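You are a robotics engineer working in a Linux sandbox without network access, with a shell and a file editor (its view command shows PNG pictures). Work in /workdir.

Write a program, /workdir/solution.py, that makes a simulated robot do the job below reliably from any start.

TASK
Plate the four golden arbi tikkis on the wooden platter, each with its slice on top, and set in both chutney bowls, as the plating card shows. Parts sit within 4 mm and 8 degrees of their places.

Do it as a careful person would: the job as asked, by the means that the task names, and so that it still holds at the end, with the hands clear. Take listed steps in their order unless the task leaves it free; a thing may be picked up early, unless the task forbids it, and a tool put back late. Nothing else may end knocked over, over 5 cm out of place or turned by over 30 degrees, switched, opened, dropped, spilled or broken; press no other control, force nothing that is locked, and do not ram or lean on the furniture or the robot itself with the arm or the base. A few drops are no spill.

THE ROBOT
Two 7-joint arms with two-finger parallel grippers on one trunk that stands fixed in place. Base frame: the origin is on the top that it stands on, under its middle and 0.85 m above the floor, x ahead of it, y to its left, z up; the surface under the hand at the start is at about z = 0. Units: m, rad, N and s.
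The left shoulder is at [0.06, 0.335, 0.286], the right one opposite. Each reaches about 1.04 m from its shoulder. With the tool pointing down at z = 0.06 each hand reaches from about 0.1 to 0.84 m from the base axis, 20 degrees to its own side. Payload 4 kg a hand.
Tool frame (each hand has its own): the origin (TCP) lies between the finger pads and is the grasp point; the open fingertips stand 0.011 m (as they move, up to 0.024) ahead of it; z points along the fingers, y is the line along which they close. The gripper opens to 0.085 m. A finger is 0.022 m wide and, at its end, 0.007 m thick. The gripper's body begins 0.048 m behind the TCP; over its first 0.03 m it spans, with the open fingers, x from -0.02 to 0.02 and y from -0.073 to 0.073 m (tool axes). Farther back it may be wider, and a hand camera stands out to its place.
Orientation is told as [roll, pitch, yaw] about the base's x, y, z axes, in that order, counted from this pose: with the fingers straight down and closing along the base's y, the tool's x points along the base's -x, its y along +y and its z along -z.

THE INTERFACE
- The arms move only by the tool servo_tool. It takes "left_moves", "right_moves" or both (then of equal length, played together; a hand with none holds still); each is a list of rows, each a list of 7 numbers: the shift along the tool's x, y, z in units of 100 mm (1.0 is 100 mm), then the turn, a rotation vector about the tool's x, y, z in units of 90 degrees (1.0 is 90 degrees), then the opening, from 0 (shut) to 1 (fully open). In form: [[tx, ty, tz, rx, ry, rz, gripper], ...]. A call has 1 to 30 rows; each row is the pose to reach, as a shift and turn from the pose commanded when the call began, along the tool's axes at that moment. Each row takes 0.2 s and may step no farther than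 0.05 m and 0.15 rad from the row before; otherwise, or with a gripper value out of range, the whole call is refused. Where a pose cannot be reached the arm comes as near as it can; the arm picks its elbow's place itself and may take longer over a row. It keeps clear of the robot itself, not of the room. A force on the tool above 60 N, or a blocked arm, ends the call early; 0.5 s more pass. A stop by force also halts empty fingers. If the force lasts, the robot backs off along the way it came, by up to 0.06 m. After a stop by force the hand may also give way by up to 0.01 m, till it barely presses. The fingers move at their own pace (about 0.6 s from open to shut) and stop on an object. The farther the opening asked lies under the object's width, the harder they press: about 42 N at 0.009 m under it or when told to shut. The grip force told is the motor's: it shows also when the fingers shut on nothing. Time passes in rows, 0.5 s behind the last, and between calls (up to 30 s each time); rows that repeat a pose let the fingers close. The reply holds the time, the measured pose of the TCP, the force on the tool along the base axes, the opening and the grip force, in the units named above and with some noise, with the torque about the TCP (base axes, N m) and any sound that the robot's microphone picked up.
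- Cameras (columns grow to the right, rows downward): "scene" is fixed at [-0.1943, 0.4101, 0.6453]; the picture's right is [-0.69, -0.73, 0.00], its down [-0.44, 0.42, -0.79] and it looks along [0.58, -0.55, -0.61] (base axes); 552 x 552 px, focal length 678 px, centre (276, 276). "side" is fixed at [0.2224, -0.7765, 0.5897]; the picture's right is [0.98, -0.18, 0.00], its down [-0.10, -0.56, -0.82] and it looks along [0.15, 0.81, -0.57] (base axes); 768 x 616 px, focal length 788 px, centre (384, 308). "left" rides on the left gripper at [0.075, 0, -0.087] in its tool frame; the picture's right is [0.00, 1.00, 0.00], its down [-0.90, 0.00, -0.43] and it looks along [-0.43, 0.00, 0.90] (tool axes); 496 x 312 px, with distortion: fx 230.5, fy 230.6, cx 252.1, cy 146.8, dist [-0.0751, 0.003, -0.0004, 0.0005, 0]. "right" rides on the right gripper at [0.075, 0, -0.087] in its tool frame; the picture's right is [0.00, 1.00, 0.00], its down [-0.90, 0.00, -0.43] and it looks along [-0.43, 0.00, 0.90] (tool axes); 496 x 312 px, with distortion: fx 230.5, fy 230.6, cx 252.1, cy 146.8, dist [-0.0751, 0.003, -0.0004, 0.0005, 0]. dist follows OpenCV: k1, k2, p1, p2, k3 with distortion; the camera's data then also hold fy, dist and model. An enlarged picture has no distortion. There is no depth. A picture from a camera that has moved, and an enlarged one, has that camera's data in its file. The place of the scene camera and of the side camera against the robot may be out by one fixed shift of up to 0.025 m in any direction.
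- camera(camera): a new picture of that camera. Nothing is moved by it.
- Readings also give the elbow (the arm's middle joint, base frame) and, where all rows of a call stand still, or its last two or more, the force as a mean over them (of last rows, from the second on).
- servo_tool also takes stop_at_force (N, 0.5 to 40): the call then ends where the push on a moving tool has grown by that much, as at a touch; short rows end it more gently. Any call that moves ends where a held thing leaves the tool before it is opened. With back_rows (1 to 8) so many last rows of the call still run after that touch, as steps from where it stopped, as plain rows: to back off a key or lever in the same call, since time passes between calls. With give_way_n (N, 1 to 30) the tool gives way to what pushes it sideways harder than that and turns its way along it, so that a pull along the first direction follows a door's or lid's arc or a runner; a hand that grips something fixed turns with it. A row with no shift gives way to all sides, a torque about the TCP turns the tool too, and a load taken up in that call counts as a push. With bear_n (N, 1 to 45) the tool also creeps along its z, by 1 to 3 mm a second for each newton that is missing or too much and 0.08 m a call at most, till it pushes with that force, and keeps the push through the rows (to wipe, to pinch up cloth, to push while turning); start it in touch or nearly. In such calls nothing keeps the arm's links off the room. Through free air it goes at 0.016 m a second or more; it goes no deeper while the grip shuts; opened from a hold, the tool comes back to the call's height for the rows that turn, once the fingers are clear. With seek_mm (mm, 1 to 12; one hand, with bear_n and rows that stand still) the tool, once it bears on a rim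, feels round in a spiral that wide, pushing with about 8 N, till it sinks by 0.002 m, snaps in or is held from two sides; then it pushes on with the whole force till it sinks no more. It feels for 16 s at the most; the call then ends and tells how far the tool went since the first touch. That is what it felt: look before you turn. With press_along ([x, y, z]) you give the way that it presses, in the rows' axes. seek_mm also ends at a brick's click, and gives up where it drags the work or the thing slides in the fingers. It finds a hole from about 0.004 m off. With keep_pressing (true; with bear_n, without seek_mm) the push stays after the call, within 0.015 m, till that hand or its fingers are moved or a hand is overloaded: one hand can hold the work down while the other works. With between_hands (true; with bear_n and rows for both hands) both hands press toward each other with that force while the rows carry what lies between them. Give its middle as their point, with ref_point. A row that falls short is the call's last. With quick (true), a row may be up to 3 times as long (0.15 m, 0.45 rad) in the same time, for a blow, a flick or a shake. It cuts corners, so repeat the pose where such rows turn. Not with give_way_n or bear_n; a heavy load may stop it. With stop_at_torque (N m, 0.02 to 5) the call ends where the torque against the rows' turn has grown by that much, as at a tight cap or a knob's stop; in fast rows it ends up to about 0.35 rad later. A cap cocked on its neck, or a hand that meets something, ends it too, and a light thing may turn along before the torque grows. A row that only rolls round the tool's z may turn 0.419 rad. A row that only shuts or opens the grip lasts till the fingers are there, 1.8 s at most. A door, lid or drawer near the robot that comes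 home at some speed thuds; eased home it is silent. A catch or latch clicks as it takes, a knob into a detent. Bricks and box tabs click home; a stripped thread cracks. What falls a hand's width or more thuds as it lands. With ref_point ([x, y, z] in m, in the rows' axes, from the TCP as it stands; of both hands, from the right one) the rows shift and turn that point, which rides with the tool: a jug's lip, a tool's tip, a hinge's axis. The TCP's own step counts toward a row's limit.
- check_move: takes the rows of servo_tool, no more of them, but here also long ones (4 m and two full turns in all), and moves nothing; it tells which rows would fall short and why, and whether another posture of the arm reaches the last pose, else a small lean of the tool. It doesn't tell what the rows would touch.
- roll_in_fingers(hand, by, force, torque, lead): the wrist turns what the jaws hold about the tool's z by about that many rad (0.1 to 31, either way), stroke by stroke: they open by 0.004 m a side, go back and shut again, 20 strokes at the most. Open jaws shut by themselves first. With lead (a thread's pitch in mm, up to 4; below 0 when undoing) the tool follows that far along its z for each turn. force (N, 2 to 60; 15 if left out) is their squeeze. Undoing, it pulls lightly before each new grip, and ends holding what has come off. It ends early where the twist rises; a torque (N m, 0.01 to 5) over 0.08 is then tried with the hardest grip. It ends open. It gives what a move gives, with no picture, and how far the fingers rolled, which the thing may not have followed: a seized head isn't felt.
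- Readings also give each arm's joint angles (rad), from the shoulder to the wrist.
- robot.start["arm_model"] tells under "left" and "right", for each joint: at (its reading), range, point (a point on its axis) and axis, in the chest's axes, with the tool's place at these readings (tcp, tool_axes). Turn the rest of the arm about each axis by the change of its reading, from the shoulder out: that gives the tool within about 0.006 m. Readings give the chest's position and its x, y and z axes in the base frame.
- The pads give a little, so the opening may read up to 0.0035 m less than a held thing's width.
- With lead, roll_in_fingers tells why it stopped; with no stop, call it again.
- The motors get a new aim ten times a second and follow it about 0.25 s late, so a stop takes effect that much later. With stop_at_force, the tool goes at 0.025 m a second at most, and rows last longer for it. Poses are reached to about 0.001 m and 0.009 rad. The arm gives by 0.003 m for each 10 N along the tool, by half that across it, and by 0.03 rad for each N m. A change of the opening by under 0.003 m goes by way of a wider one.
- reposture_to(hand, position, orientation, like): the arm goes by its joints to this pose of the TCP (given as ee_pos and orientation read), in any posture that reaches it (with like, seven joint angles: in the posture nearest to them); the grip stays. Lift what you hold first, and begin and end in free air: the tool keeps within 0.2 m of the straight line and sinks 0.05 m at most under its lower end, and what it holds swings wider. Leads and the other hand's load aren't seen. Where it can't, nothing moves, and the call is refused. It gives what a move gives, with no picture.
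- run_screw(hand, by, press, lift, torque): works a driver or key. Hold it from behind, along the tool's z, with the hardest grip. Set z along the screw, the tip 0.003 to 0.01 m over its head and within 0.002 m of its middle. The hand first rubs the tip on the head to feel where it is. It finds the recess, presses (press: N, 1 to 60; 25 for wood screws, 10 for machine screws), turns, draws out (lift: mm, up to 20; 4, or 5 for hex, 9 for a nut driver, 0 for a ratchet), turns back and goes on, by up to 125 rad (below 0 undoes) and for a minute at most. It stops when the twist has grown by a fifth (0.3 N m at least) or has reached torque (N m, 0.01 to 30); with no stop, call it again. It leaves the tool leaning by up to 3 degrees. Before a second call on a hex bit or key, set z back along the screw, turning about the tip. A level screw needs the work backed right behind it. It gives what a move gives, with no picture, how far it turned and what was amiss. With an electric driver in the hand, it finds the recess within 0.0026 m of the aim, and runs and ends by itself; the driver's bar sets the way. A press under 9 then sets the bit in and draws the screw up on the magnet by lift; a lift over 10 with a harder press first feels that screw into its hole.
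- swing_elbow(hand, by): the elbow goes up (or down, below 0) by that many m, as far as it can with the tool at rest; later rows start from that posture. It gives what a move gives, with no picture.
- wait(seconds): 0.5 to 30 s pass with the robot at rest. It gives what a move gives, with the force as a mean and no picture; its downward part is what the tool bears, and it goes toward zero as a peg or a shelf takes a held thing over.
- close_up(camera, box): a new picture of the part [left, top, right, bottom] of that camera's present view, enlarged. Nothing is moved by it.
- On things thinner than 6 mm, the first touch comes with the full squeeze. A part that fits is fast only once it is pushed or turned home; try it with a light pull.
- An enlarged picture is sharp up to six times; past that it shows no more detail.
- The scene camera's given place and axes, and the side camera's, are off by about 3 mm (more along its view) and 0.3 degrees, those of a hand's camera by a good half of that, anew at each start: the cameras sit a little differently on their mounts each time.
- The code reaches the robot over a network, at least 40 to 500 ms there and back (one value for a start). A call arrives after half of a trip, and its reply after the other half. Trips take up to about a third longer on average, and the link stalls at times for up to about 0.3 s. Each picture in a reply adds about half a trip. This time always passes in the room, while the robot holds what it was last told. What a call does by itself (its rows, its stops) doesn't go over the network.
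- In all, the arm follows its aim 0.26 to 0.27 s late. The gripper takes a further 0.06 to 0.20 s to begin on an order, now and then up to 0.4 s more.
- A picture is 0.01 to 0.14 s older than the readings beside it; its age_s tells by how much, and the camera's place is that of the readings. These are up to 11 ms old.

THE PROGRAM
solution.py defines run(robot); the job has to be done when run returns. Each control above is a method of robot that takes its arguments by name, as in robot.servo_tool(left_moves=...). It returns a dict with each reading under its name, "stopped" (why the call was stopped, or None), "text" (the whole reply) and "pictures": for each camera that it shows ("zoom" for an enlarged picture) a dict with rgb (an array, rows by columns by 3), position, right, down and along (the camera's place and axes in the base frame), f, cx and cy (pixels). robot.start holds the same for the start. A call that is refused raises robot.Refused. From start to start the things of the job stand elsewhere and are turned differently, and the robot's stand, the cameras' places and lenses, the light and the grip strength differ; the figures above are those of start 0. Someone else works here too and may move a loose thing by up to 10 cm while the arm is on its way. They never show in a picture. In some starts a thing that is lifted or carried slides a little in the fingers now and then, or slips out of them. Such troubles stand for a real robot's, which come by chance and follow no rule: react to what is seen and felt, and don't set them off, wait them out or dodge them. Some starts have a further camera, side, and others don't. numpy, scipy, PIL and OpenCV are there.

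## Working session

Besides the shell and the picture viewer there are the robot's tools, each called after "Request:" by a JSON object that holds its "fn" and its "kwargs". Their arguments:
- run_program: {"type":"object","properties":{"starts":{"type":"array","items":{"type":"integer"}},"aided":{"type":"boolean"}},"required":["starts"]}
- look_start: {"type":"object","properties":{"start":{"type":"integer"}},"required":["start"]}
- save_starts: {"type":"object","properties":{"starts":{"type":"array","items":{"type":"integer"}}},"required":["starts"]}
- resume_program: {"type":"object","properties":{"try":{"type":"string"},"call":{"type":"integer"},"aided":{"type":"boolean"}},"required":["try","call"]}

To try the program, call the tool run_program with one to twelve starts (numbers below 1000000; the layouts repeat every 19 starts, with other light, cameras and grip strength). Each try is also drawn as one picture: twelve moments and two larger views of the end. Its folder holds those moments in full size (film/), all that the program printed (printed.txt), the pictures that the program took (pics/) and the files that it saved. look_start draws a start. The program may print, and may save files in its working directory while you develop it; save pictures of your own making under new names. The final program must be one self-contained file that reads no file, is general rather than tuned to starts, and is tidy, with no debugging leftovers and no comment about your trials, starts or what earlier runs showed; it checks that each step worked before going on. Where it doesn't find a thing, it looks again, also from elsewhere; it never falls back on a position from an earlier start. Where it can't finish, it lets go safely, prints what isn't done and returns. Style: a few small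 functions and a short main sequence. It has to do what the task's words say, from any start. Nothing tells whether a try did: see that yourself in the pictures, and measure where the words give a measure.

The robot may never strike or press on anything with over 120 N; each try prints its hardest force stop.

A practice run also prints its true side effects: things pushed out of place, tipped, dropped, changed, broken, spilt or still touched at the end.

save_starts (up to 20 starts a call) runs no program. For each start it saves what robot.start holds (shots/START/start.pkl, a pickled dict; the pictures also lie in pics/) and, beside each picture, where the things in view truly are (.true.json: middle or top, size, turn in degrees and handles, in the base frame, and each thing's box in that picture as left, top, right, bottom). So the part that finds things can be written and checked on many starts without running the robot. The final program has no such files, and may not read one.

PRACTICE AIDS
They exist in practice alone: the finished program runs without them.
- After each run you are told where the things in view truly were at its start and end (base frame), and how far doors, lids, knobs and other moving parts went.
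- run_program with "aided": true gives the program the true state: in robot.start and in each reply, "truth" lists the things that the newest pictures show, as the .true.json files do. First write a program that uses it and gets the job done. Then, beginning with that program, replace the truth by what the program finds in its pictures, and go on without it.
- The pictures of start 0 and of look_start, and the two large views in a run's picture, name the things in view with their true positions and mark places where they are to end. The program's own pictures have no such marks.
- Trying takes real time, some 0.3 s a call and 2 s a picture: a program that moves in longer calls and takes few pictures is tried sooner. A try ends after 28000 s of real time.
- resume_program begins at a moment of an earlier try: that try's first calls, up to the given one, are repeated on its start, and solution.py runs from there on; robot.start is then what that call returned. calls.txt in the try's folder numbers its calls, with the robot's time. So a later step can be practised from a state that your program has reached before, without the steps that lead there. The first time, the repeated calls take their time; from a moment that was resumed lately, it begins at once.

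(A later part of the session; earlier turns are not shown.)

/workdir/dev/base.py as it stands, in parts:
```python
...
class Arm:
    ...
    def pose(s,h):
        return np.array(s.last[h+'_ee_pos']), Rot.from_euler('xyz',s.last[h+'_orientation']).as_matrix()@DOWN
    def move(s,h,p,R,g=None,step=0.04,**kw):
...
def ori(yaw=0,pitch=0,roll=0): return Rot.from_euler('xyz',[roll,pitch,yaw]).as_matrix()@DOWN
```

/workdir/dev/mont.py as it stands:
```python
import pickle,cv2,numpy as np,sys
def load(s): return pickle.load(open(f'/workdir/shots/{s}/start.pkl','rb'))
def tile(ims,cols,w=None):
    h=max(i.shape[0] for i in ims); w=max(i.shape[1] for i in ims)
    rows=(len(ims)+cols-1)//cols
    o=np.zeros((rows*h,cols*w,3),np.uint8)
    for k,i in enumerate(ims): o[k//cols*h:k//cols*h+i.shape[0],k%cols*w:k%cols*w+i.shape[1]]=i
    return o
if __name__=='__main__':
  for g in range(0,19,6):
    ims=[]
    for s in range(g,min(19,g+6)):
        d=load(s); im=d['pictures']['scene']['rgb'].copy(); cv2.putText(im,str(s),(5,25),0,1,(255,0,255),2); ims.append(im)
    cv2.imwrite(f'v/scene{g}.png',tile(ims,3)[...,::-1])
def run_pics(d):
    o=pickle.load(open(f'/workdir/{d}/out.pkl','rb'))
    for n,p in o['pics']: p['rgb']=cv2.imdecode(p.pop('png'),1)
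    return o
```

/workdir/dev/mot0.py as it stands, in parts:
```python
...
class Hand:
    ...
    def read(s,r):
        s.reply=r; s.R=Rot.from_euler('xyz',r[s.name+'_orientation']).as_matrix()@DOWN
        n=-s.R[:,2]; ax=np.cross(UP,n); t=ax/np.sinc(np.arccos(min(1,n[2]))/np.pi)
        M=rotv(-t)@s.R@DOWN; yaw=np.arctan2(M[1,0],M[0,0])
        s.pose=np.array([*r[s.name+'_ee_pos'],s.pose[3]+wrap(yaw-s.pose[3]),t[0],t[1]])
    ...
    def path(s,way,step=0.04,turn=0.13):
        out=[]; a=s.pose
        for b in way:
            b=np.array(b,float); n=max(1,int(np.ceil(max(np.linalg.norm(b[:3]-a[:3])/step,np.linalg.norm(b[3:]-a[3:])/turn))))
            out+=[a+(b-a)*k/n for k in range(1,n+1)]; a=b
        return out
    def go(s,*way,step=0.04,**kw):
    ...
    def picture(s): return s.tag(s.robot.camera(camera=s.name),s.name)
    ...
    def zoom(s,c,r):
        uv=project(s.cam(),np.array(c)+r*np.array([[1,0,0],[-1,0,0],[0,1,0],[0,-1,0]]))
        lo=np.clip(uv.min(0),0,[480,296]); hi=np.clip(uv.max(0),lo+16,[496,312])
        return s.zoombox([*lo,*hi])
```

View /workdir/v/a.png

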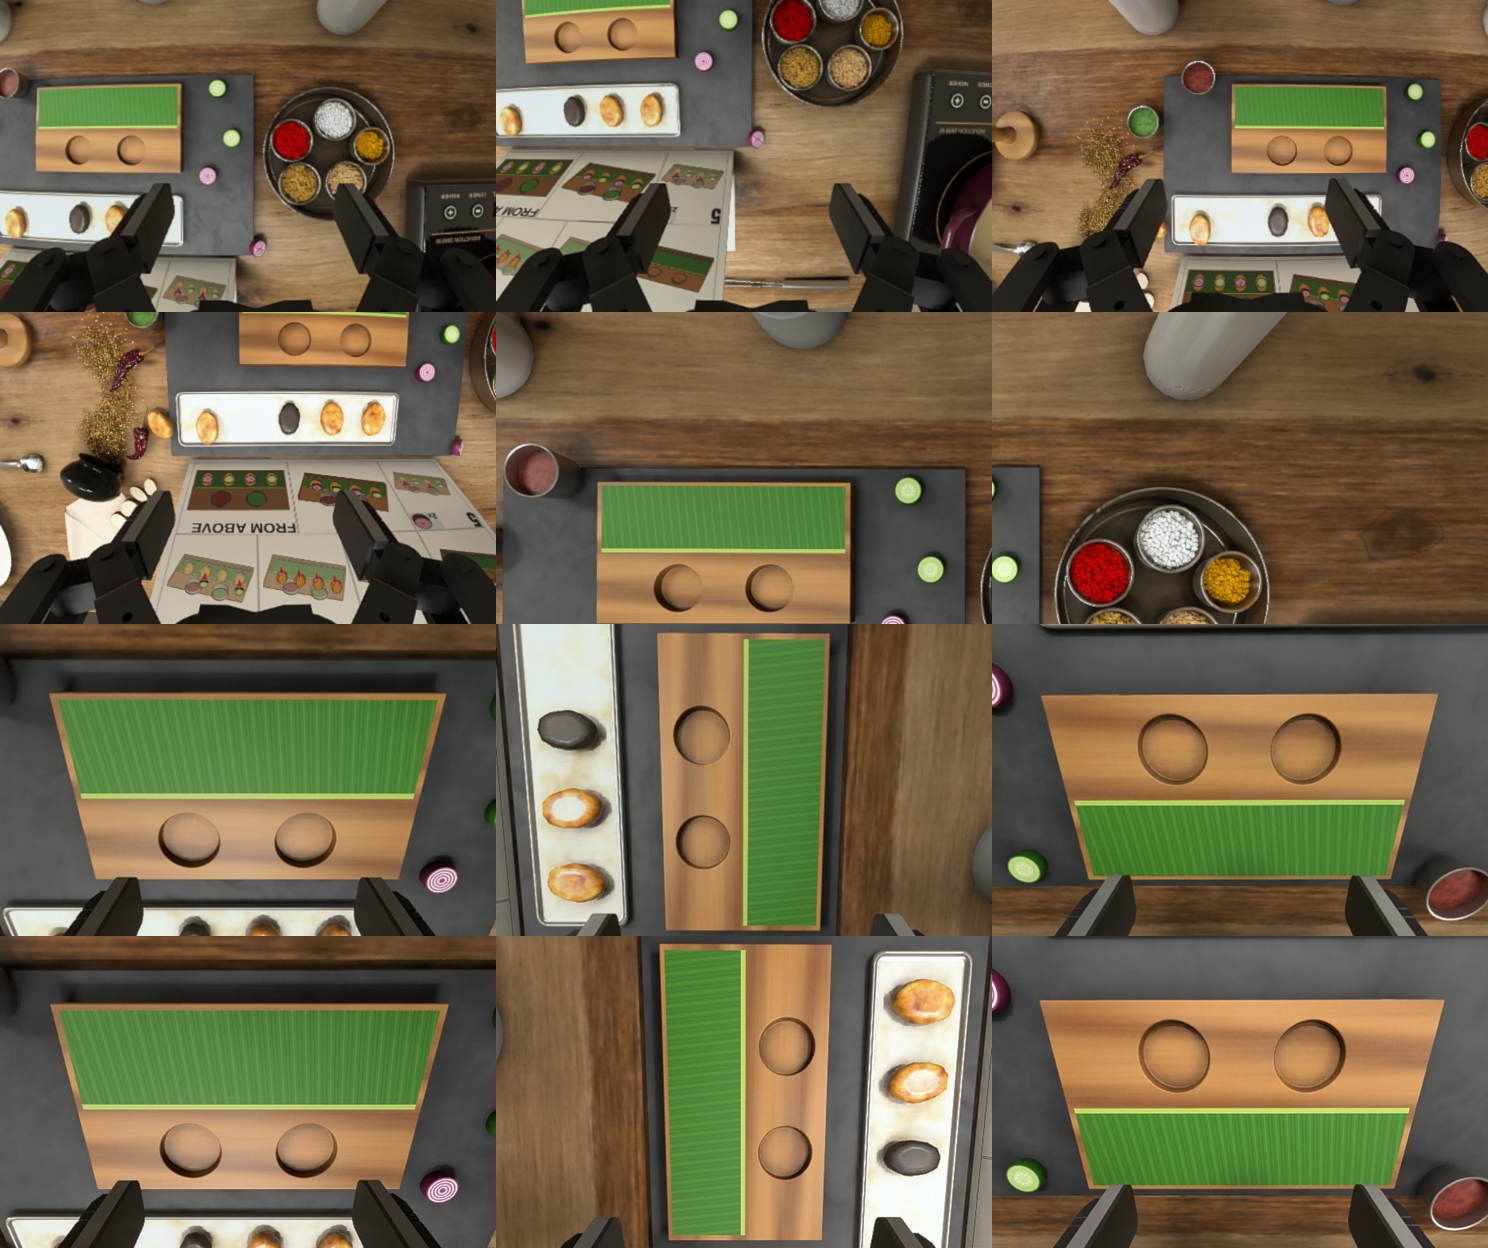

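View /workdir/v/b.png

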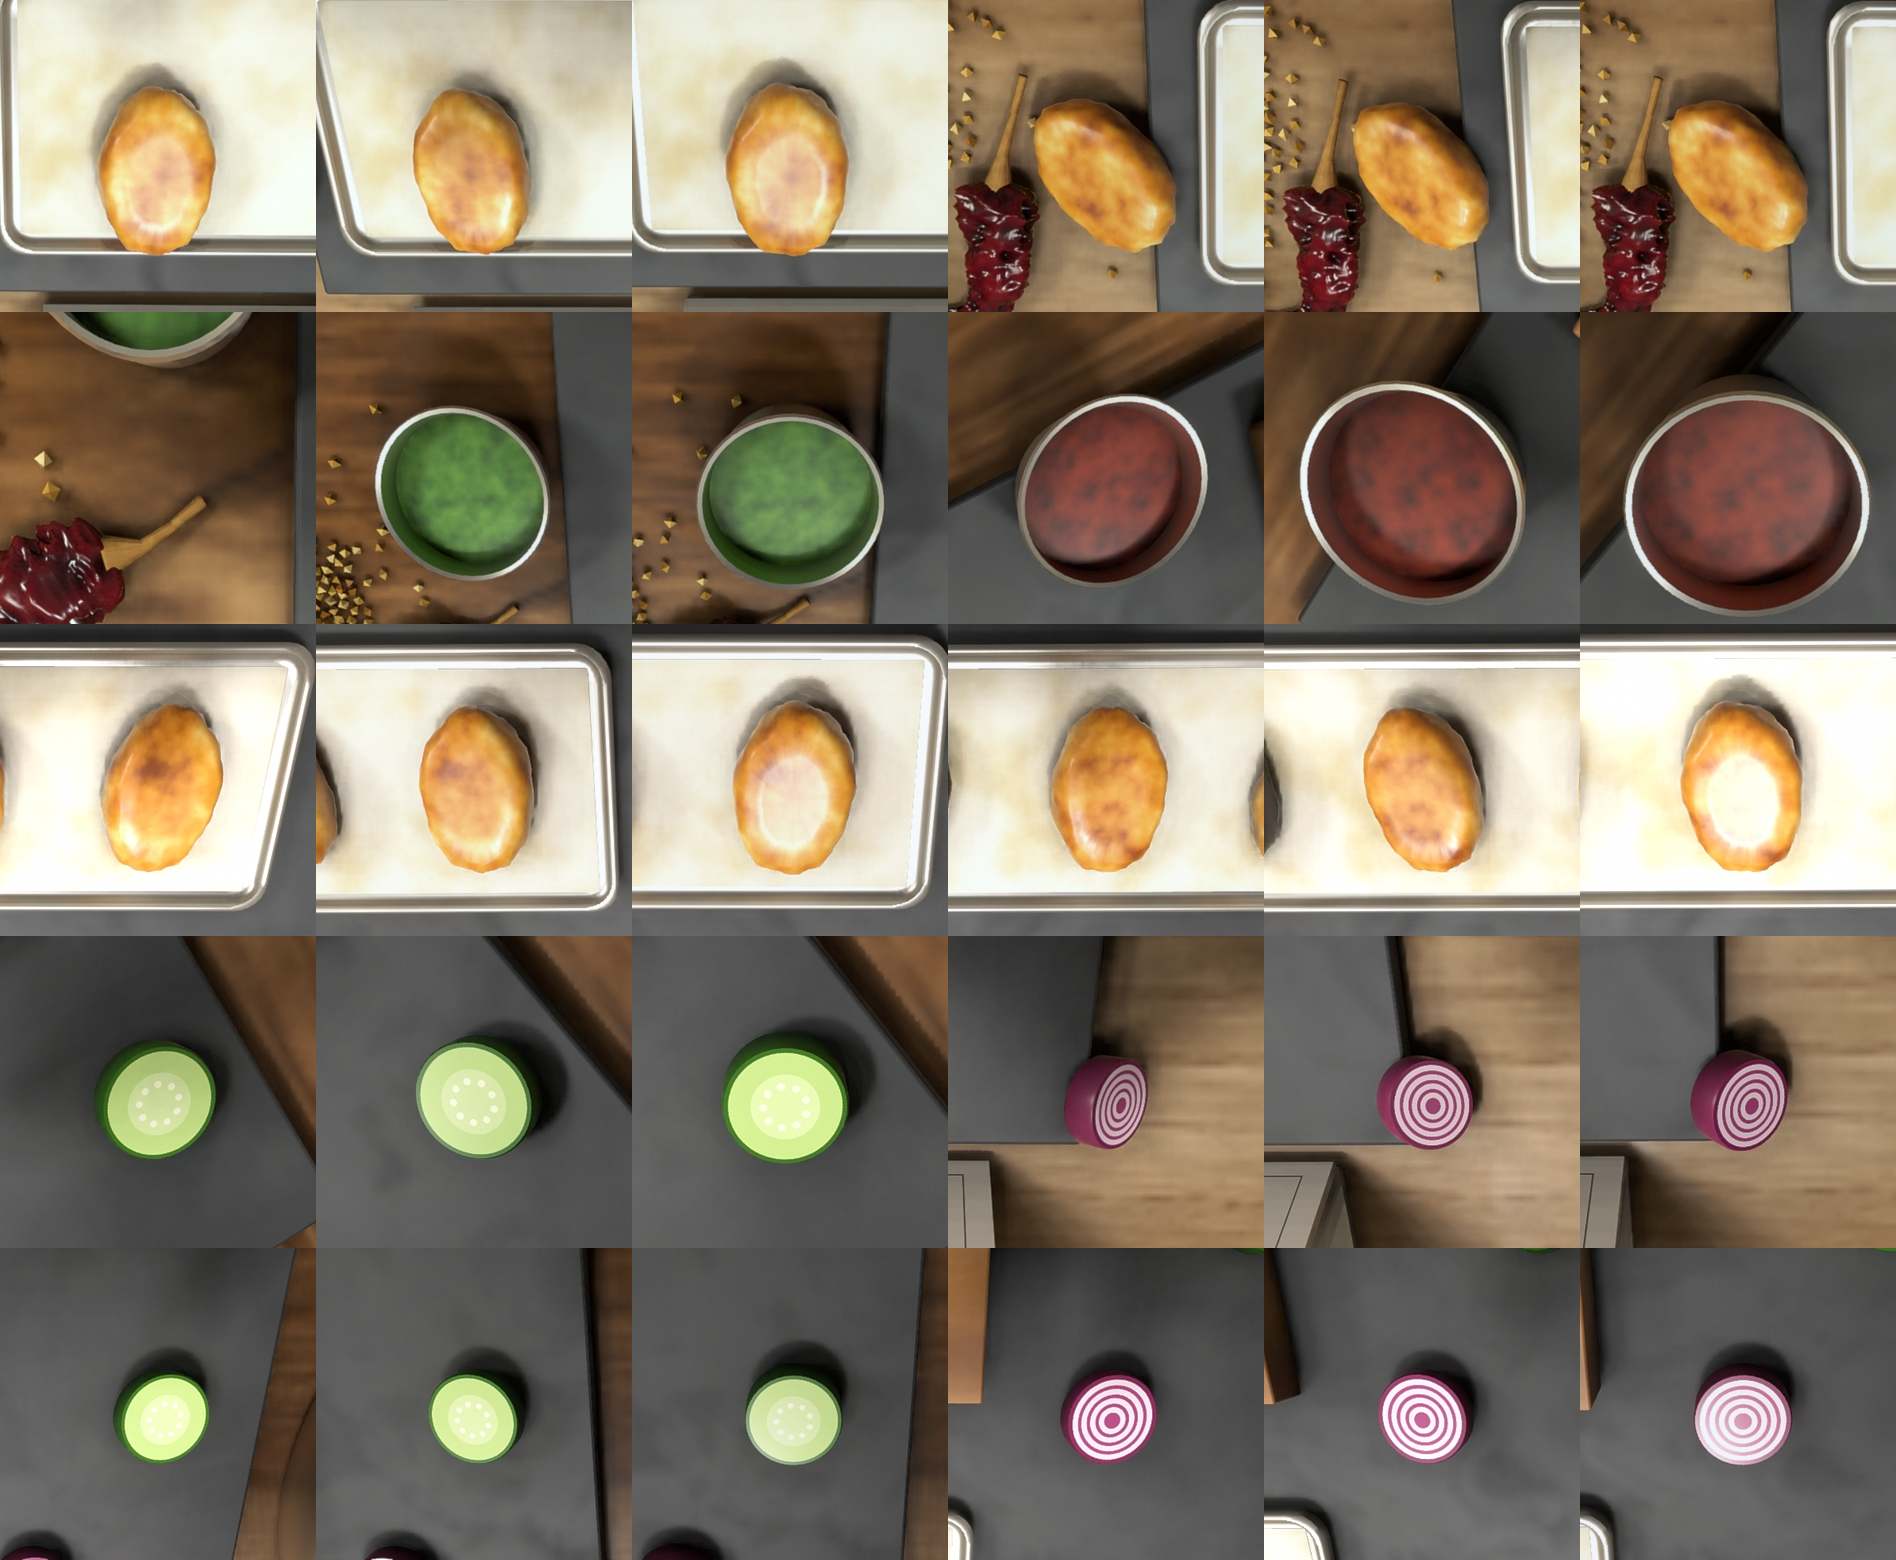

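```bash
cd /workdir; cp solution.py dev/collect0.py; cat dev/mot0.py > solution.py; cat >> solution.py <<'E'
def save(name,p):
    p=dict(p); p['png']=cv2.imencode('.png',p.pop('rgb'))[1]; return (name,p)
def tip(w): return np.interp(w,[0,.013,.028,.04,.055,.07,.085],[.024,.0243,.0237,.0225,.0199,.0162,.0109])
def run(robot):
    H={n:Hand(robot,n) for n in('left','right')}; out=[]
    park=lambda h:[0.28,0.56*h.side,0.33,h.side*1.2,0,0]
    for h in H.values():
        p=h.pose.copy(); p[2]=max(p[2],0.33); p[0]=min(p[0],0.42); h.go(p,park(h))
    h=H['left']; h.go([0.35,0.1,0.3,0,0,0])
    def show(p,c):
        t=min(p['truth'],key=lambda t:np.linalg.norm(np.array(t['centre'])-c)+(t['name']=='wooden platter')); print('   truth',t['name'],t['centre'],t['yaw'],t['tilt'])
    def rd(tag): print(tag,h.pose.round(4),h.reply['left_width'],h.reply['left_gripper_force'],h.reply['left_wrist_force'],h.reply['t'])
    jobs=[((0.32,-0.255,0.025),0,0.052,0.0,(0.305,-0.02,0.036)),
          ((0.205,-0.3,0.025),-0.0,0.052,0.0,(0.305+0.004,-0.11,0.036)),
          ((0.42,-0.049,0.022),0.122,0.035,0.0055,(0.237,-0.0945,0.036)),
          ((0.42,0.017,0.022),-0.105,0.035,0.0055,(0.237,-0.0355,0.036)),
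          ((0.34,0.096,0.016),0,0.028,0.004,(0.237,-0.0355,0.0495)),
          ((0.415,0.12,0.016),0,0.028,0.004,(0.237,-0.0945,0.0495))]
    for c,yaw,w,deep,g in jobs:
        c=np.array(c); g=np.array(g); dz=tip(w)-deep
        h.opening=w+0.014
        h.go([*c[:2],0.12,yaw,0,0],[*c[:2],c[2]+dz+0.02,yaw,0,0]); rd('above')
        h.go([*c[:2],c[2]+dz,yaw,0,0],stop_at_force=4); rd('at')
        P=np.array([*c[:2],c[2]+dz,yaw,0,0]); 
        h.opening=w-0.005; r=robot.servo_tool(left_moves=[[0,0,0,0,0,0,h.opening/0.085]]*3); h.read(r); rd('shut')
        h.go([*c[:2],0.11,yaw,0,0]); rd('up')
        p=h.zoom(h.pose[:3]-UP*dz,0.036); out.append(save('held',p)); show(p,h.pose[:3]-UP*dz)
        h.go([*g[:2],0.11,0,0,0],[*g[:2],g[2]+dz+0.018,0,0,0]); rd('over')
        p=h.zoom(h.pose[:3]-UP*dz,0.036); out.append(save('held',p)); show(p,h.pose[:3]-UP*dz)
        p=h.picture(); out.append(save('heldfull',p))
        h.go([*g[:2],g[2]+dz-0.006,0,0,0],step=0.003,stop_at_force=3); rd('down'); print('   z of part',h.pose[2]-dz)
        h.opening=w+0.012; r=robot.servo_tool(left_moves=[[0,0,0,0,0,0,h.opening/0.085]]*2); h.read(r); rd('open')
        h.go([*g[:2],0.13,0,0,0]); h.opening=0.085; h.go([g[0]+0.01,g[1],0.13,0,0,0])
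        p=h.zoom(g,0.048); out.append(save('placed',p)); show(p,g)
    pickle.dump(dict(pics=out),open('out.pkl','wb'))
E
```

```text
(no output)
```

Request:
{"fn": "run_program", "kwargs": {"starts": [1], "aided": true}}

```text
start 1: the program ran to its end; ended at 117 s after 81 calls; force stops 0; side effects: none; picture: runs/007_start1/film.png
truly, at the start (base frame, m): wooden platter middle [0.27, -0.065, 0.019], turned -90.0 degrees; golden tikki middle [0.42, 0.017, 0.022], turned -6.0 degrees; golden tikki middle [0.42, -0.049, 0.022], turned 7.0 degrees; golden tikki middle [0.42, -0.181, 0.022], turned 3.0 degrees; golden tikki middle [0.42, -0.247, 0.022], turned -8.0 degrees; cucumber slice middle [0.456, 0.237, 0.006], turned -67.0 degrees; onion slice middle [0.34, 0.096, 0.016], turned -75.0 degrees; cucumber slice middle [0.238, 0.153, 0.016], turned 180.0 degrees; onion slice middle [0.415, 0.12, 0.016], turned -90.0 degrees; mint chutney bowl middle [0.32, -0.255, 0.025], turned -90.0 degrees; tamarind chutney bowl middle [0.205, -0.3, 0.025], turned 151.0 degrees; plating card middle [0.583, -0.065, 0.133], turned -90.0 degrees; burnt tikki middle [0.42, -0.115, 0.022], turned -2.0 degrees; draining tray middle [0.42, -0.115, 0.014], turned -90.0 degrees; slate board middle [0.33, -0.065, 0.005], turned -90.0 degrees; coriander powder cup middle [0.357, 0.246, 0.018], turned -90.0 degrees
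truly, at the end (base frame, m): wooden platter middle [0.27, -0.065, 0.019], turned -90.0 degrees; golden tikki middle [0.239, -0.033, 0.036], turned 0.0 degrees; golden tikki middle [0.236, -0.096, 0.036], turned -5.0 degrees; golden tikki middle [0.42, -0.181, 0.022], turned 3.0 degrees; golden tikki middle [0.42, -0.247, 0.022], turned -8.0 degrees; cucumber slice middle [0.456, 0.237, 0.006], turned -67.0 degrees; onion slice middle [0.239, -0.034, 0.05], turned -75.0 degrees; cucumber slice middle [0.238, 0.153, 0.016], turned 180.0 degrees; onion slice middle [0.238, -0.094, 0.05], turned -81.0 degrees; mint chutney bowl middle [0.305, -0.021, 0.035], turned -91.0 degrees; tamarind chutney bowl middle [0.205, -0.3, 0.025], turned 151.0 degrees; slate board middle [0.33, -0.065, 0.005], turned -90.0 degrees; burnt tikki middle [0.42, -0.115, 0.022], turned -2.0 degrees; draining tray middle [0.42, -0.115, 0.014], turned -90.0 degrees; wooden tikki presser middle [0.28, -0.585, 0.058], turned -90.0 degrees; long dried red chilli middle [0.339, -0.365, 0.005], turned -90.0 degrees
truly, parts that move: hob's lower key slides from 0 (shut) to 2 (open) mm: -0 at the start, -0 to -0 on the way, -0 at the end; hob's higher key slides from 0 (shut) to 2 (open) mm: -0 at the start, -0 to -0 on the way, -0 at the end; hob's power key slides from 0 (shut) to 2 (open) mm: -0 at the start, -0 to -0 on the way, -0 at the end
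4 -0.0369  0.0704 -0.      0.003   0.002 ] 0.0343 19.2 [0.1, 0.1, 0.2] 72.7
   truth golden tikki [0.24, -0.037, 0.052] 0.0 1
stopped stopped in row 8 (left hand): the force on the tool changed by as much as was asked; the commanded pose now lies on the row's line, as far along as the tool got
down [ 0.2375 -0.033   0.0545 -0.      0.005   0.002 ] 0.0343 18.9 [-0.8, -0.3, 0.9] 75.8
   z of part 0.037
open [ 0.2373 -0.0335  0.0545  0.     -0.002  -0.    ] 0.0474 0.0 [-0.4, 0.1, -0.1] 77.1
   truth golden tikki [0.239, -0.033, 0.036] 0.0 0
above [ 0.3384  0.0981  0.057  -0.002   0.002  -0.002 ] 0.042 0.0 [-0.6, 0.0, 0.5] 82.4
at [ 0.3412  0.096   0.0362  0.004  -0.003  -0.002 ] 0.042 0.2 [-0.7, -0.8, 0.7] 84.2
shut [ 0.3412  0.096   0.0363  0.004  -0.003  -0.002 ] 0.0263 12.2 [0.3, 0.4, -0.6] 86.5
up [ 0.3371  0.0957  0.1105  0.004  -0.003  -0.002 ] 0.0263 11.6 [0.2, -0.2, 0.4] 87.9
   truth onion slice [0.336, 0.096, 0.089] -75.0 0
over [ 0.2368 -0.0378  0.0871 -0.004   0.002   0.003 ] 0.0263 11.6 [0.7, -0.6, -0.1] 90.5
   truth onion slice [0.235, -0.038, 0.066] -75.0 0
stopped stopped in row 8 (left hand): the force on the tool changed by as much as was asked; the commanded pose now lies on the row's line, as far along as the tool got
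down [ 0.2396 -0.0339  0.0704 -0.004   0.002   0.003 ] 0.0263 12.1 [-0.4, 0.9, 1.0] 93.6
   z of part 0.05070000000000001
open [ 0.2396 -0.0339  0.0703 -0.004   0.002   0.003 ] 0.0405 0.1 [0.8, -0.3, -1.1] 95.0
   truth onion slice [0.239, -0.034, 0.05] -75.0 0
above [ 0.4152  0.1206  0.0557  0.004   0.     -0.002 ] 0.0419 0.1 [0.0, 0.3, 0.0] 101.0
at [ 0.4142  0.1197  0.036   0.004   0.     -0.002 ] 0.0419 0.2 [-0.2, -0.3, 1.0] 102.8
shut [ 0.4133  0.1196  0.0364 -0.005  -0.     -0.002 ] 0.0263 14.7 [0.8, -0.5, -0.6] 104.8
up [ 0.4153  0.1191  0.1097  0.004   0.     -0.002 ] 0.0263 14.2 [0.8, -0.6, -0.2] 106.1
   truth onion slice [0.416, 0.119, 0.089] -89.0 0
over [ 0.2379 -0.0937  0.0915 -0.004   0.001   0.005 ] 0.0263 13.8 [-0.5, 0.2, -0.2] 109.1
   truth onion slice [0.239, -0.094, 0.071] -90.0 0
stopped stopped in row 9 (left hand): the force on the tool changed by as much as was asked; the commanded pose now lies on the row's line, as far along as the tool got
down [ 0.2375 -0.0944  0.07    0.005   0.003  -0.002 ] 0.0263 13.5 [-0.5, 0.1, 0.0] 112.3
   z of part 0.05030000000000001
open [ 0.2375 -0.0944  0.0699  0.005   0.003  -0.002 ] 0.0402 0.1 [0.0, 0.5, 0.8] 113.7
   truth onion slice [0.238, -0.094, 0.05] -81.0 0
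```

```bash
cd /workdir; d=$(ls -d runs/*|tail -1); cut -c1-150 $d/printed.txt | head -60; python3 - <<E
import sys; sys.path.insert(0,'dev')
from mont import *
o=run_pics('$d')
P=[p['rgb'] for n,p in o['pics']]
cv2.imwrite('v/a.png',cv2.resize(tile(P,4),None,fx=.8,fy=.8,interpolation=cv2.INTER_AREA)[...,::-1])
E
```

```text
short left [0.353 0.095 0.3   0.003 0.004 0.003] [0.35 0.1  0.3  0.   0.   0.  ] chest axes: [[1.0, 0.0, 0.0], [0.0, 1.0, 0.0], [0.0, 0.0, 1.0]]
above [ 0.3174 -0.2538  0.0661 -0.003  -0.     -0.004 ] 0.0664 0.0 [-0.4, 0.1, -0.3] 14.1
at [ 0.3206 -0.2536  0.0463  0.005  -0.002   0.005 ] 0.0664 0.0 [0.8, 0.3, 0.0] 16.0
shut [ 0.3206 -0.2538  0.0468  0.005  -0.002   0.005 ] 0.0515 19.0 [-0.3, -0.4, 0.2] 17.7
up [ 0.3205 -0.2572  0.1072 -0.003  -0.002  -0.004 ] 0.0515 19.4 [0.2, 0.2, -0.5] 19.1
   truth mint chutney bowl [0.32, -0.257, 0.086] -91.0 1
over [ 0.3056 -0.0175  0.0744  0.005   0.002   0.002 ] 0.0515 18.8 [-0.2, 0.2, -0.4] 21.9
   truth mint chutney bowl [0.305, -0.017, 0.053] -90.0 0
stopped stopped in row 10 (left hand): the force on the tool changed by as much as was asked; the commanded pose now lies on the row's line, as far al
down [ 0.3052 -0.0213  0.0569 -0.004   0.002   0.002 ] 0.0515 19.3 [-1.0, 1.6, -0.1] 25.3
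   z of part 0.03648
open [ 0.3052 -0.0213  0.0569 -0.004   0.002   0.002 ] 0.0645 0.1 [0.1, 0.3, -0.3] 26.7
   truth mint chutney bowl [0.305, -0.021, 0.035] -91.0 0
short left [ 0.211 -0.286  0.121 -0.002 -0.    -0.005] [ 0.205 -0.3    0.065  0.     0.     0.   ] chest axes: [[1.0, 0.0, 0.0], [0.0, 1.0, 0.0], [0.0
above [ 0.2106 -0.2859  0.1206 -0.002  -0.     -0.005 ] 0.0663 0.1 [-0.2, 0.2, -0.3] 32.1
short left [ 0.211 -0.285  0.119 -0.002 -0.    -0.005] [ 0.205 -0.3    0.045  0.     0.     0.   ] chest axes: [[1.0, 0.0, 0.0], [0.0, 1.0, 0.0], [0.0
at [ 0.2111 -0.2854  0.1194 -0.002  -0.     -0.005 ] 0.0663 0.2 [-0.3, 0.0, -0.5] 33.1
shut [ 0.211  -0.2854  0.1193 -0.002  -0.     -0.004 ] 0.0474 0.0 [0.5, 0.8, -0.4] 34.9
short left [ 0.211 -0.285  0.119 -0.002 -0.    -0.004] [ 0.205 -0.3    0.11   0.     0.     0.   ] chest axes: [[1.0, 0.0, 0.0], [0.0, 1.0, 0.0], [0.0
up [ 0.211  -0.2854  0.1192 -0.002  -0.     -0.004 ] 0.0474 0.1 [0.5, -0.6, 0.0] 35.8
   truth tamarind chutney bowl [0.205, -0.3, 0.025] 151.0 0
over [ 0.3097 -0.1108  0.0706 -0.002  -0.     -0.004 ] 0.0474 0.1 [0.3, 0.0, -0.5] 38.6
   truth slate board [0.33, -0.065, 0.005] -90.0 0
down [ 0.3092 -0.1087  0.0535  0.003   0.002   0.002 ] 0.0474 0.1 [-1.1, -0.2, -0.4] 41.7
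   z of part 0.03308
open [ 0.3092 -0.1088  0.0535  0.003  -0.      0.002 ] 0.0643 0.1 [0.1, -0.2, 0.3] 43.1
   truth slate board [0.33, -0.065, 0.005] -90.0 0
above [ 4.215e-01 -4.720e-02  5.870e-02  1.150e-01 -1.000e-03 -1.000e-04] 0.0491 0.0 [-0.6, 0.3, 0.3] 48.0
at [ 4.199e-01 -4.940e-02  3.960e-02  1.240e-01 -2.000e-03 -2.000e-04] 0.0491 0.1 [0.3, -0.3, 0.0] 49.7
shut [ 4.20e-01 -4.94e-02  3.97e-02  1.24e-01 -2.00e-03 -2.00e-04] 0.0348 18.1 [0.3, 0.4, 0.6] 51.3
up [ 4.193e-01 -4.750e-02  1.089e-01  1.240e-01 -2.000e-03 -2.000e-04] 0.0348 19.5 [0.9, 0.7, -0.2] 52.7
   truth golden tikki [0.42, -0.047, 0.091] 7.0 1
over [ 0.238  -0.0948  0.0707  0.      0.002  -0.002 ] 0.0343 18.2 [0.1, 0.1, -1.2] 55.2
   truth golden tikki [0.238, -0.095, 0.053] -5.0 0
stopped stopped in row 8 (left hand): the force on the tool changed by as much as was asked; the commanded pose now lies on the row's line, as far alo
down [ 0.2354 -0.0943  0.0536 -0.002   0.002  -0.002 ] 0.0343 18.3 [0.4, 0.6, 0.9] 58.4
   z of part 0.0361
open [ 0.2356 -0.0955  0.0535 -0.002   0.002  -0.002 ] 0.0472 0.0 [0.3, -0.5, 0.2] 60.0
   truth golden tikki [0.236, -0.095, 0.036] -5.0 0
above [ 0.4207  0.0166  0.0565 -0.105  -0.0044  0.0055] 0.0492 0.1 [-0.4, 0.3, -0.7] 65.4
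at [ 0.4183  0.0168  0.0405 -0.105  -0.0021 -0.0008] 0.0492 0.1 [-0.1, 0.2, 0.3] 67.1
shut [ 0.4185  0.0168  0.0408 -0.105  -0.0023 -0.0028] 0.0343 19.0 [-0.4, -0.2, 1.1] 68.8
up [ 4.192e-01  1.640e-02  1.123e-01 -1.050e-01  2.000e-04  2.000e-03] 0.0343 19.1 [0.2, 0.2, -0.3] 70.2
   truth golden tikki [0.421, 0.016, 0.094] -6.0 1
over [ 0.2384 -0.0369  0.0704 -0.      0.003   0.002 ] 0.0343 19.2 [0.1, 0.1, 0.2] 72.7
   truth golden tikki [0.24, -0.037, 0.052] 0.0 1
stopped stopped in row 8 (left hand): the force on the tool changed by as much as was asked; the commanded pose now lies on the row's line, as far alo
down [ 0.2375 -0.033   0.0545 -0.      0.005   0.002 ] 0.0343 18.9 [-0.8, -0.3, 0.9] 75.8
   z of part 0.037
open [ 0.2373 -0.0335  0.0545  0.     -0.002  -0.    ] 0.0474 0.0 [-0.4, 0.1, -0.1] 77.1
   truth golden tikki [0.239, -0.033, 0.036] 0.0 0
above [ 0.3384  0.0981  0.057  -0.002   0.002  -0.002 ] 0.042 0.0 [-0.6, 0.0, 0.5] 82.4
at [ 0.3412  0.096   0.0362  0.004  -0.003  -0.002 ] 0.042 0.2 [-0.7, -0.8, 0.7] 84.2
shut [ 0.3412  0.096   0.0363  0.004  -0.003  -0.002 ] 0.0263 12.2 [0.3, 0.4, -0.6] 86.5
up [ 0.3371  0.0957  0.1105  0.004  -0.003  -0.002 ] 0.0263 11.6 [0.2, -0.2, 0.4] 87.9
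   truth onion slice [0.336, 0.096, 0.089] -75.0 0
over [ 0.2368 -0.0378  0.0871 -0.004   0.002   0.003 ] 0.0263 11.6 [0.7, -0.6, -0.1] 90.5
   truth onion slice [0.235, -0.038, 0.066] -75.0 0
stopped stopped in row 8 (left hand): the force on the tool changed by as much as was asked; the commanded pose now lies on the row's line, as far alo
down [ 0.2396 -0.0339  0.0704 -0.004   0.002   0.003 ] 0.0263 12.1 [-0.4, 0.9, 1.0] 93.6
```

View /workdir/v/a.png

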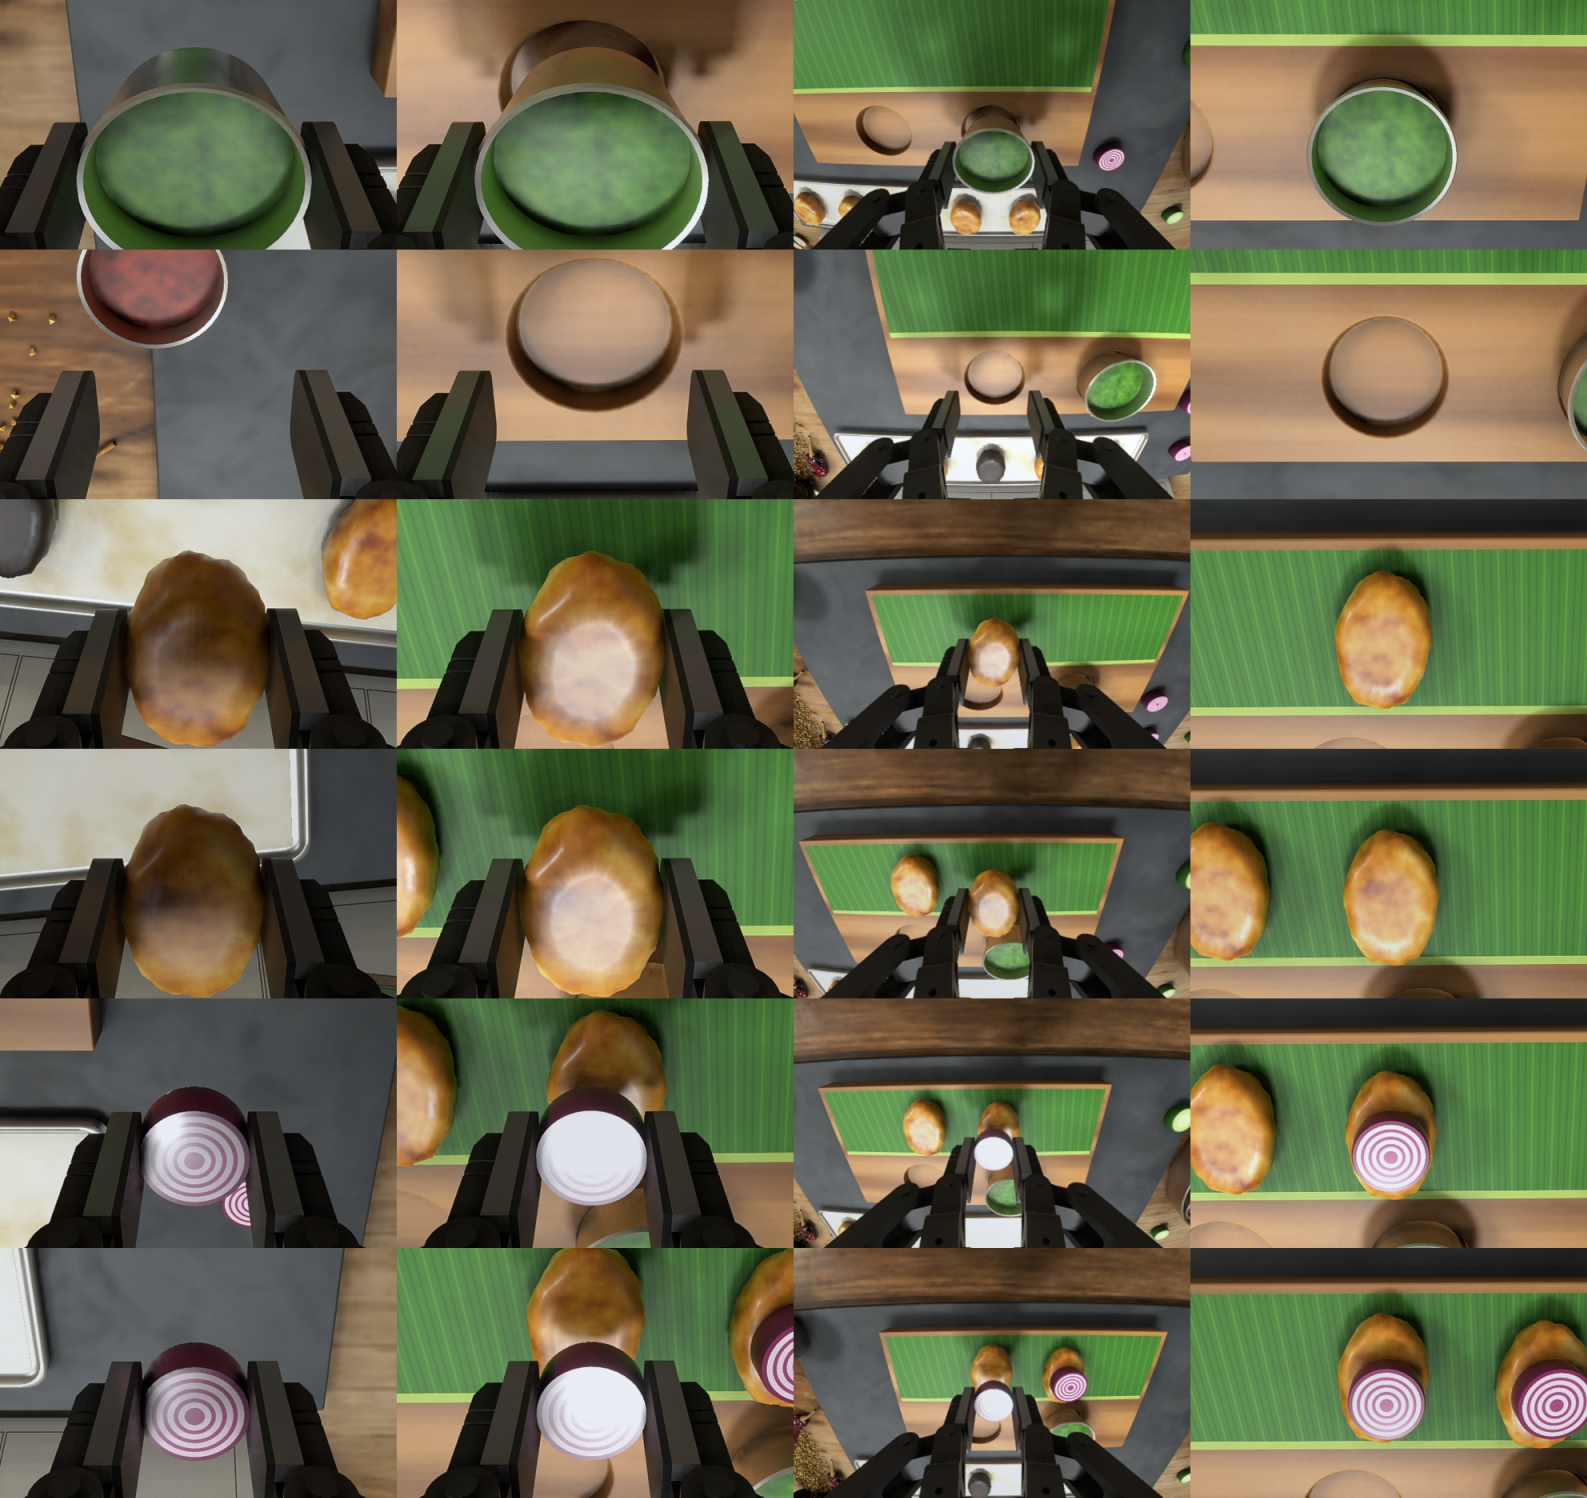

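```bash
cd /workdir; cat dev/base.py > solution.py; cat >> solution.py <<'E'
def run(robot):
    a=Arm(robot)
    a.move('right',[0.3,-0.55,0.33],ori(-1.2))
    def err(p,R):
        q,Q=a.pose('left'); return (q-p), Rot.from_matrix(Q@R.T).as_rotvec()
    def pr(tag,p,R):
        e,r=err(np.array(p),R); print(f'{tag:8s}',(e*1000).round(1),(r*1000).round(0),a.last['t'])
    for xy,yaw in(((0.237,-0.035),0),((0.42,0.1),0.5),((0.237,-0.15),0),((0.3,0.0),2.5),((0.2,0.02),1.5)):
        R=ori(yaw); print(xy,yaw)
        for z in(0.16,0.13,0.12,0.11):
            a.move('left',[*xy,z],R); pr(f'z{z}',[*xy,z],R)
        a.move('left',[*xy,z],R); pr('again',[*xy,z],R)
        p=np.array([*xy,z]); c=p.copy()
        for k in range(3):
            c-=err(p,R)[0]; a.move('left',c,R); pr('fix',p,R)
        for k in range(3):
            c-=err(p,R)[0]; c[2]-=0.004; p[2]-=0.004; a.move('left',c,R); pr('fixdown',p,R)
        c[2]-=0.008; p[2]-=0.008; a.move('left',c,R,step=0.002,stop_at_force=3); pr('guard',p,R)
        a.move('left',[*xy,0.16],R); pr('up',[*xy,0.16],R)
E
```

```text
(no output)
```

Request:
{"fn": "run_program", "kwargs": {"starts": [1], "aided": true}}

```text
start 1: the program ran to its end; ended at 83 s after 66 calls; force stops 0; side effects: none; picture: runs/008_start1/film.png
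truly, at the start (base frame, m): wooden platter middle [0.27, -0.065, 0.019], turned -90.0 degrees; golden tikki middle [0.42, 0.017, 0.022], turned -6.0 degrees; golden tikki middle [0.42, -0.049, 0.022], turned 7.0 degrees; golden tikki middle [0.42, -0.181, 0.022], turned 3.0 degrees; golden tikki middle [0.42, -0.247, 0.022], turned -8.0 degrees; cucumber slice middle [0.456, 0.237, 0.006], turned -67.0 degrees; onion slice middle [0.34, 0.096, 0.016], turned -75.0 degrees; cucumber slice middle [0.238, 0.153, 0.016], turned 180.0 degrees; onion slice middle [0.415, 0.12, 0.016], turned -90.0 degrees; mint chutney bowl middle [0.32, -0.255, 0.025], turned -90.0 degrees; tamarind chutney bowl middle [0.205, -0.3, 0.025], turned 151.0 degrees; plating card middle [0.583, -0.065, 0.133], turned -90.0 degrees; burnt tikki middle [0.42, -0.115, 0.022], turned -2.0 degrees; draining tray middle [0.42, -0.115, 0.014], turned -90.0 degrees; slate board middle [0.33, -0.065, 0.005], turned -90.0 degrees; coriander powder cup middle [0.357, 0.246, 0.018], turned -90.0 degrees
truly, at the end (base frame, m): wooden platter middle [0.27, -0.065, 0.019], turned -90.0 degrees; golden tikki middle [0.42, 0.017, 0.022], turned -6.0 degrees; golden tikki middle [0.42, -0.049, 0.022], turned 7.0 degrees; golden tikki middle [0.42, -0.181, 0.022], turned 3.0 degrees; golden tikki middle [0.42, -0.247, 0.022], turned -8.0 degrees; cucumber slice middle [0.456, 0.237, 0.006], turned -67.0 degrees; onion slice middle [0.34, 0.096, 0.016], turned -75.0 degrees; cucumber slice middle [0.238, 0.153, 0.016], turned 180.0 degrees; onion slice middle [0.415, 0.12, 0.016], turned -90.0 degrees; mint chutney bowl middle [0.32, -0.255, 0.025], turned -90.0 degrees; tamarind chutney bowl middle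 [0.205, -0.3, 0.025], turned 151.0 degrees; slate board middle [0.33, -0.065, 0.005], turned -90.0 degrees; red chilli powder cup middle [0.29, 0.233, 0.018], turned -90.0 degrees; burnt tikki middle [0.42, -0.115, 0.022], turned -2.0 degrees; draining tray middle [0.42, -0.115, 0.014], turned -90.0 degrees; wooden tikki presser middle [0.28, -0.585, 0.058], turned -90.0 degrees
 13.9
fixdown  [0.6 1.7 0.3] [0. 0. 0.] 14.8
guard    [-0.3  1.1  0.2] [0. 0. 0.] 16.6
up       [-2.6 -0.3  1.2] [-2. -2. -2.] 17.8
(0.42, 0.1) 0.5
z0.16    [-2.4  0.5 -0.5] [-4.  0. -4.] 20.5
z0.13    [-0.9 -1.1  1.9] [-4.  0. -4.] 22.2
z0.12    [-0.7 -0.5  1.2] [-3.  3. -4.] 23.2
z0.11    [-0.4 -1.3  1.7] [-5.  2. -4.] 24.1
again    [-0.3 -1.6  2. ] [-5.  2. -4.] 25.1
fix      [ 0.5  0.  -0.4] [-5.  2. -3.] 26.1
fix      [-0.2  0.8 -0.8] [-5.  2. -3.] 27.0
fix      [ 0.1 -0.4  0.7] [-4.  1. -4.] 28.0
fixdown  [ 0.4  0.3 -0.8] [-4.  1. -2.] 29.0
fixdown  [-0.8  0.2  0.1] [-5.  2. -4.] 30.0
fixdown  [ 0.7  1.4 -0.2] [-5.  2. -2.] 30.9
guard    [ 0.2  0.5 -0.9] [-4.  1. -4.] 32.5
up       [ 1.  -1.4 -1. ] [-5. -2. -3.] 33.8
(0.237, -0.15) 0
z0.16    [ 0.  -1.5 -2.1] [ 3. -0. -2.] 36.5
z0.13    [ 1.7  0.1 -0.9] [2. 0. 0.] 37.4
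z0.12    [ 0.8  0.4 -0.5] [ 2. -0. -2.] 38.4
z0.11    [ 1.2 -0.2 -1.2] [2. 0. 0.] 39.4
again    [ 1.2 -0.1 -0.7] [2. 0. 0.] 40.3
fix      [-0.2  0.   0.5] [2. 0. 0.] 41.3
fix      [-1.3 -0.5  0.5] [2. 0. 0.] 42.3
fix      [ 0.2  0.  -0.6] [2. 0. 0.] 43.2
fixdown  [-0.1  1.  -0.1] [2. 0. 0.] 44.2
fixdown  [ 0.3 -0.9  1. ] [2. 0. 0.] 45.2
fixdown  [ 0.1 -0.1 -0.4] [2. 0. 0.] 46.1
guard    [-0.3  0.1 -1.8] [3. 0. 0.] 47.7
up       [ 0.1 -0.3 -1.1] [ 2. -1. -2.] 49.6
(0.3, 0.0) 2.5
z0.16    [ 0.2  0.7 -0.5] [-4.  3. -3.] 54.4
z0.13    [-0.1 -0.8 -0.9] [-2.  2. -4.] 56.2
z0.12    [-0.8 -0.3 -0.1] [-2.  2. -4.] 57.1
z0.11    [-0.6  0.1 -0.4] [-1.  3. -4.] 58.1
again    [-0.6  0.1 -0.8] [-2.  2. -4.] 59.1
fix      [-0.6  0.1 -0.7] [-2.  2. -4.] 60.0
fix      [ 0.8 -0.4  0.7] [-2.  2. -4.] 61.0
fix      [-0.3 -0.5 -0.3] [-2.  2. -4.] 62.0
fixdown  [ 0.7 -0.4  1.4] [-2.  2. -4.] 62.9
fixdown  [-0.7  0.5 -0.8] [-1.  3. -4.] 63.9
fixdown  [ 0.7 -0.6  1.5] [-2.  2. -4.] 64.9
guard    [ 0.7 -0.1  0.3] [-1.  3. -4.] 66.6
up       [ 0.1  0.9 -0.4] [-2.  2. -4.] 68.6
(0.2, 0.02) 1.5
z0.16    [-0.6 -0.2 -0.7] [-3.  0. -1.] 70.9
z0.13    [-1.2 -0.5 -0.4] [-3.  2.  1.] 71.9
z0.12    [ 0.3 -1.4  0.5] [-4.  2.  3.] 72.9
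z0.11    [-0.5 -1.4  0.5] [-4.  2.  1.] 73.8
again    [-0.2 -1.4  0.7] [-4.  2.  3.] 74.8
fix      [-0.1 -0.6 -0.6] [-4.  2.  3.] 75.8
fix      [0.4 1.7 0.4] [-4.  2.  3.] 76.7
fix      [-0.3  0.2 -0.1] [-4.  2.  3.] 77.7
fixdown  [ 0.1 -0.3 -1.2] [-4.  2.  3.] 78.7
fixdown  [-0.2  0.   0.7] [-4.  2.  3.] 79.6
fixdown  [-0.5  1.2 -0.5] [-4.  2.  3.] 80.6
guard    [0.6 0.6 0. ] [-4.  2.  3.] 82.2
up       [-0.8 -0.2 -0.1] [-7.  0.  3.] 83.3
```

```bash
cd /workdir; d=$(ls -d runs/*|tail -1); cut -c1-150 $d/printed.txt | head -30
```

```text
(0.237, -0.035) 0
z0.16    [-1.6 -1.6 -0.9] [ 2. -2.  0.] 5.2
z0.13    [-0.1 -2.5 -1.8] [2. 0. 0.] 6.1
z0.12    [-1.3 -3.2 -0.3] [0. 0. 0.] 7.1
z0.11    [-0.2 -1.3 -0.5] [0. 0. 0.] 8.1
again    [-0.2 -1.3 -0.1] [0. 0. 0.] 9.0
fix      [ 0.7 -0.2 -0.1] [0. 0. 0.] 10.0
fix      [-0.5  0.6  0. ] [0. 0. 0.] 11.0
fix      [-0.2 -0.5  0.1] [0. 0. 0.] 11.9
fixdown  [-0.3  0.3  0. ] [0. 0. 0.] 12.9
fixdown  [-0.3 -0.3 -0.3] [0. 0. 0.] 13.9
fixdown  [0.6 1.7 0.3] [0. 0. 0.] 14.8
guard    [-0.3  1.1  0.2] [0. 0. 0.] 16.6
up       [-2.6 -0.3  1.2] [-2. -2. -2.] 17.8
(0.42, 0.1) 0.5
z0.16    [-2.4  0.5 -0.5] [-4.  0. -4.] 20.5
z0.13    [-0.9 -1.1  1.9] [-4.  0. -4.] 22.2
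z0.12    [-0.7 -0.5  1.2] [-3.  3. -4.] 23.2
z0.11    [-0.4 -1.3  1.7] [-5.  2. -4.] 24.1
again    [-0.3 -1.6  2. ] [-5.  2. -4.] 25.1
fix      [ 0.5  0.  -0.4] [-5.  2. -3.] 26.1
fix      [-0.2  0.8 -0.8] [-5.  2. -3.] 27.0
fix      [ 0.1 -0.4  0.7] [-4.  1. -4.] 28.0
fixdown  [ 0.4  0.3 -0.8] [-4.  1. -2.] 29.0
fixdown  [-0.8  0.2  0.1] [-5.  2. -4.] 30.0
fixdown  [ 0.7  1.4 -0.2] [-5.  2. -2.] 30.9
guard    [ 0.2  0.5 -0.9] [-4.  1. -4.] 32.5
up       [ 1.  -1.4 -1. ] [-5. -2. -3.] 33.8
(0.237, -0.15) 0
z0.16    [ 0.  -1.5 -2.1] [ 3. -0. -2.] 36.5
```

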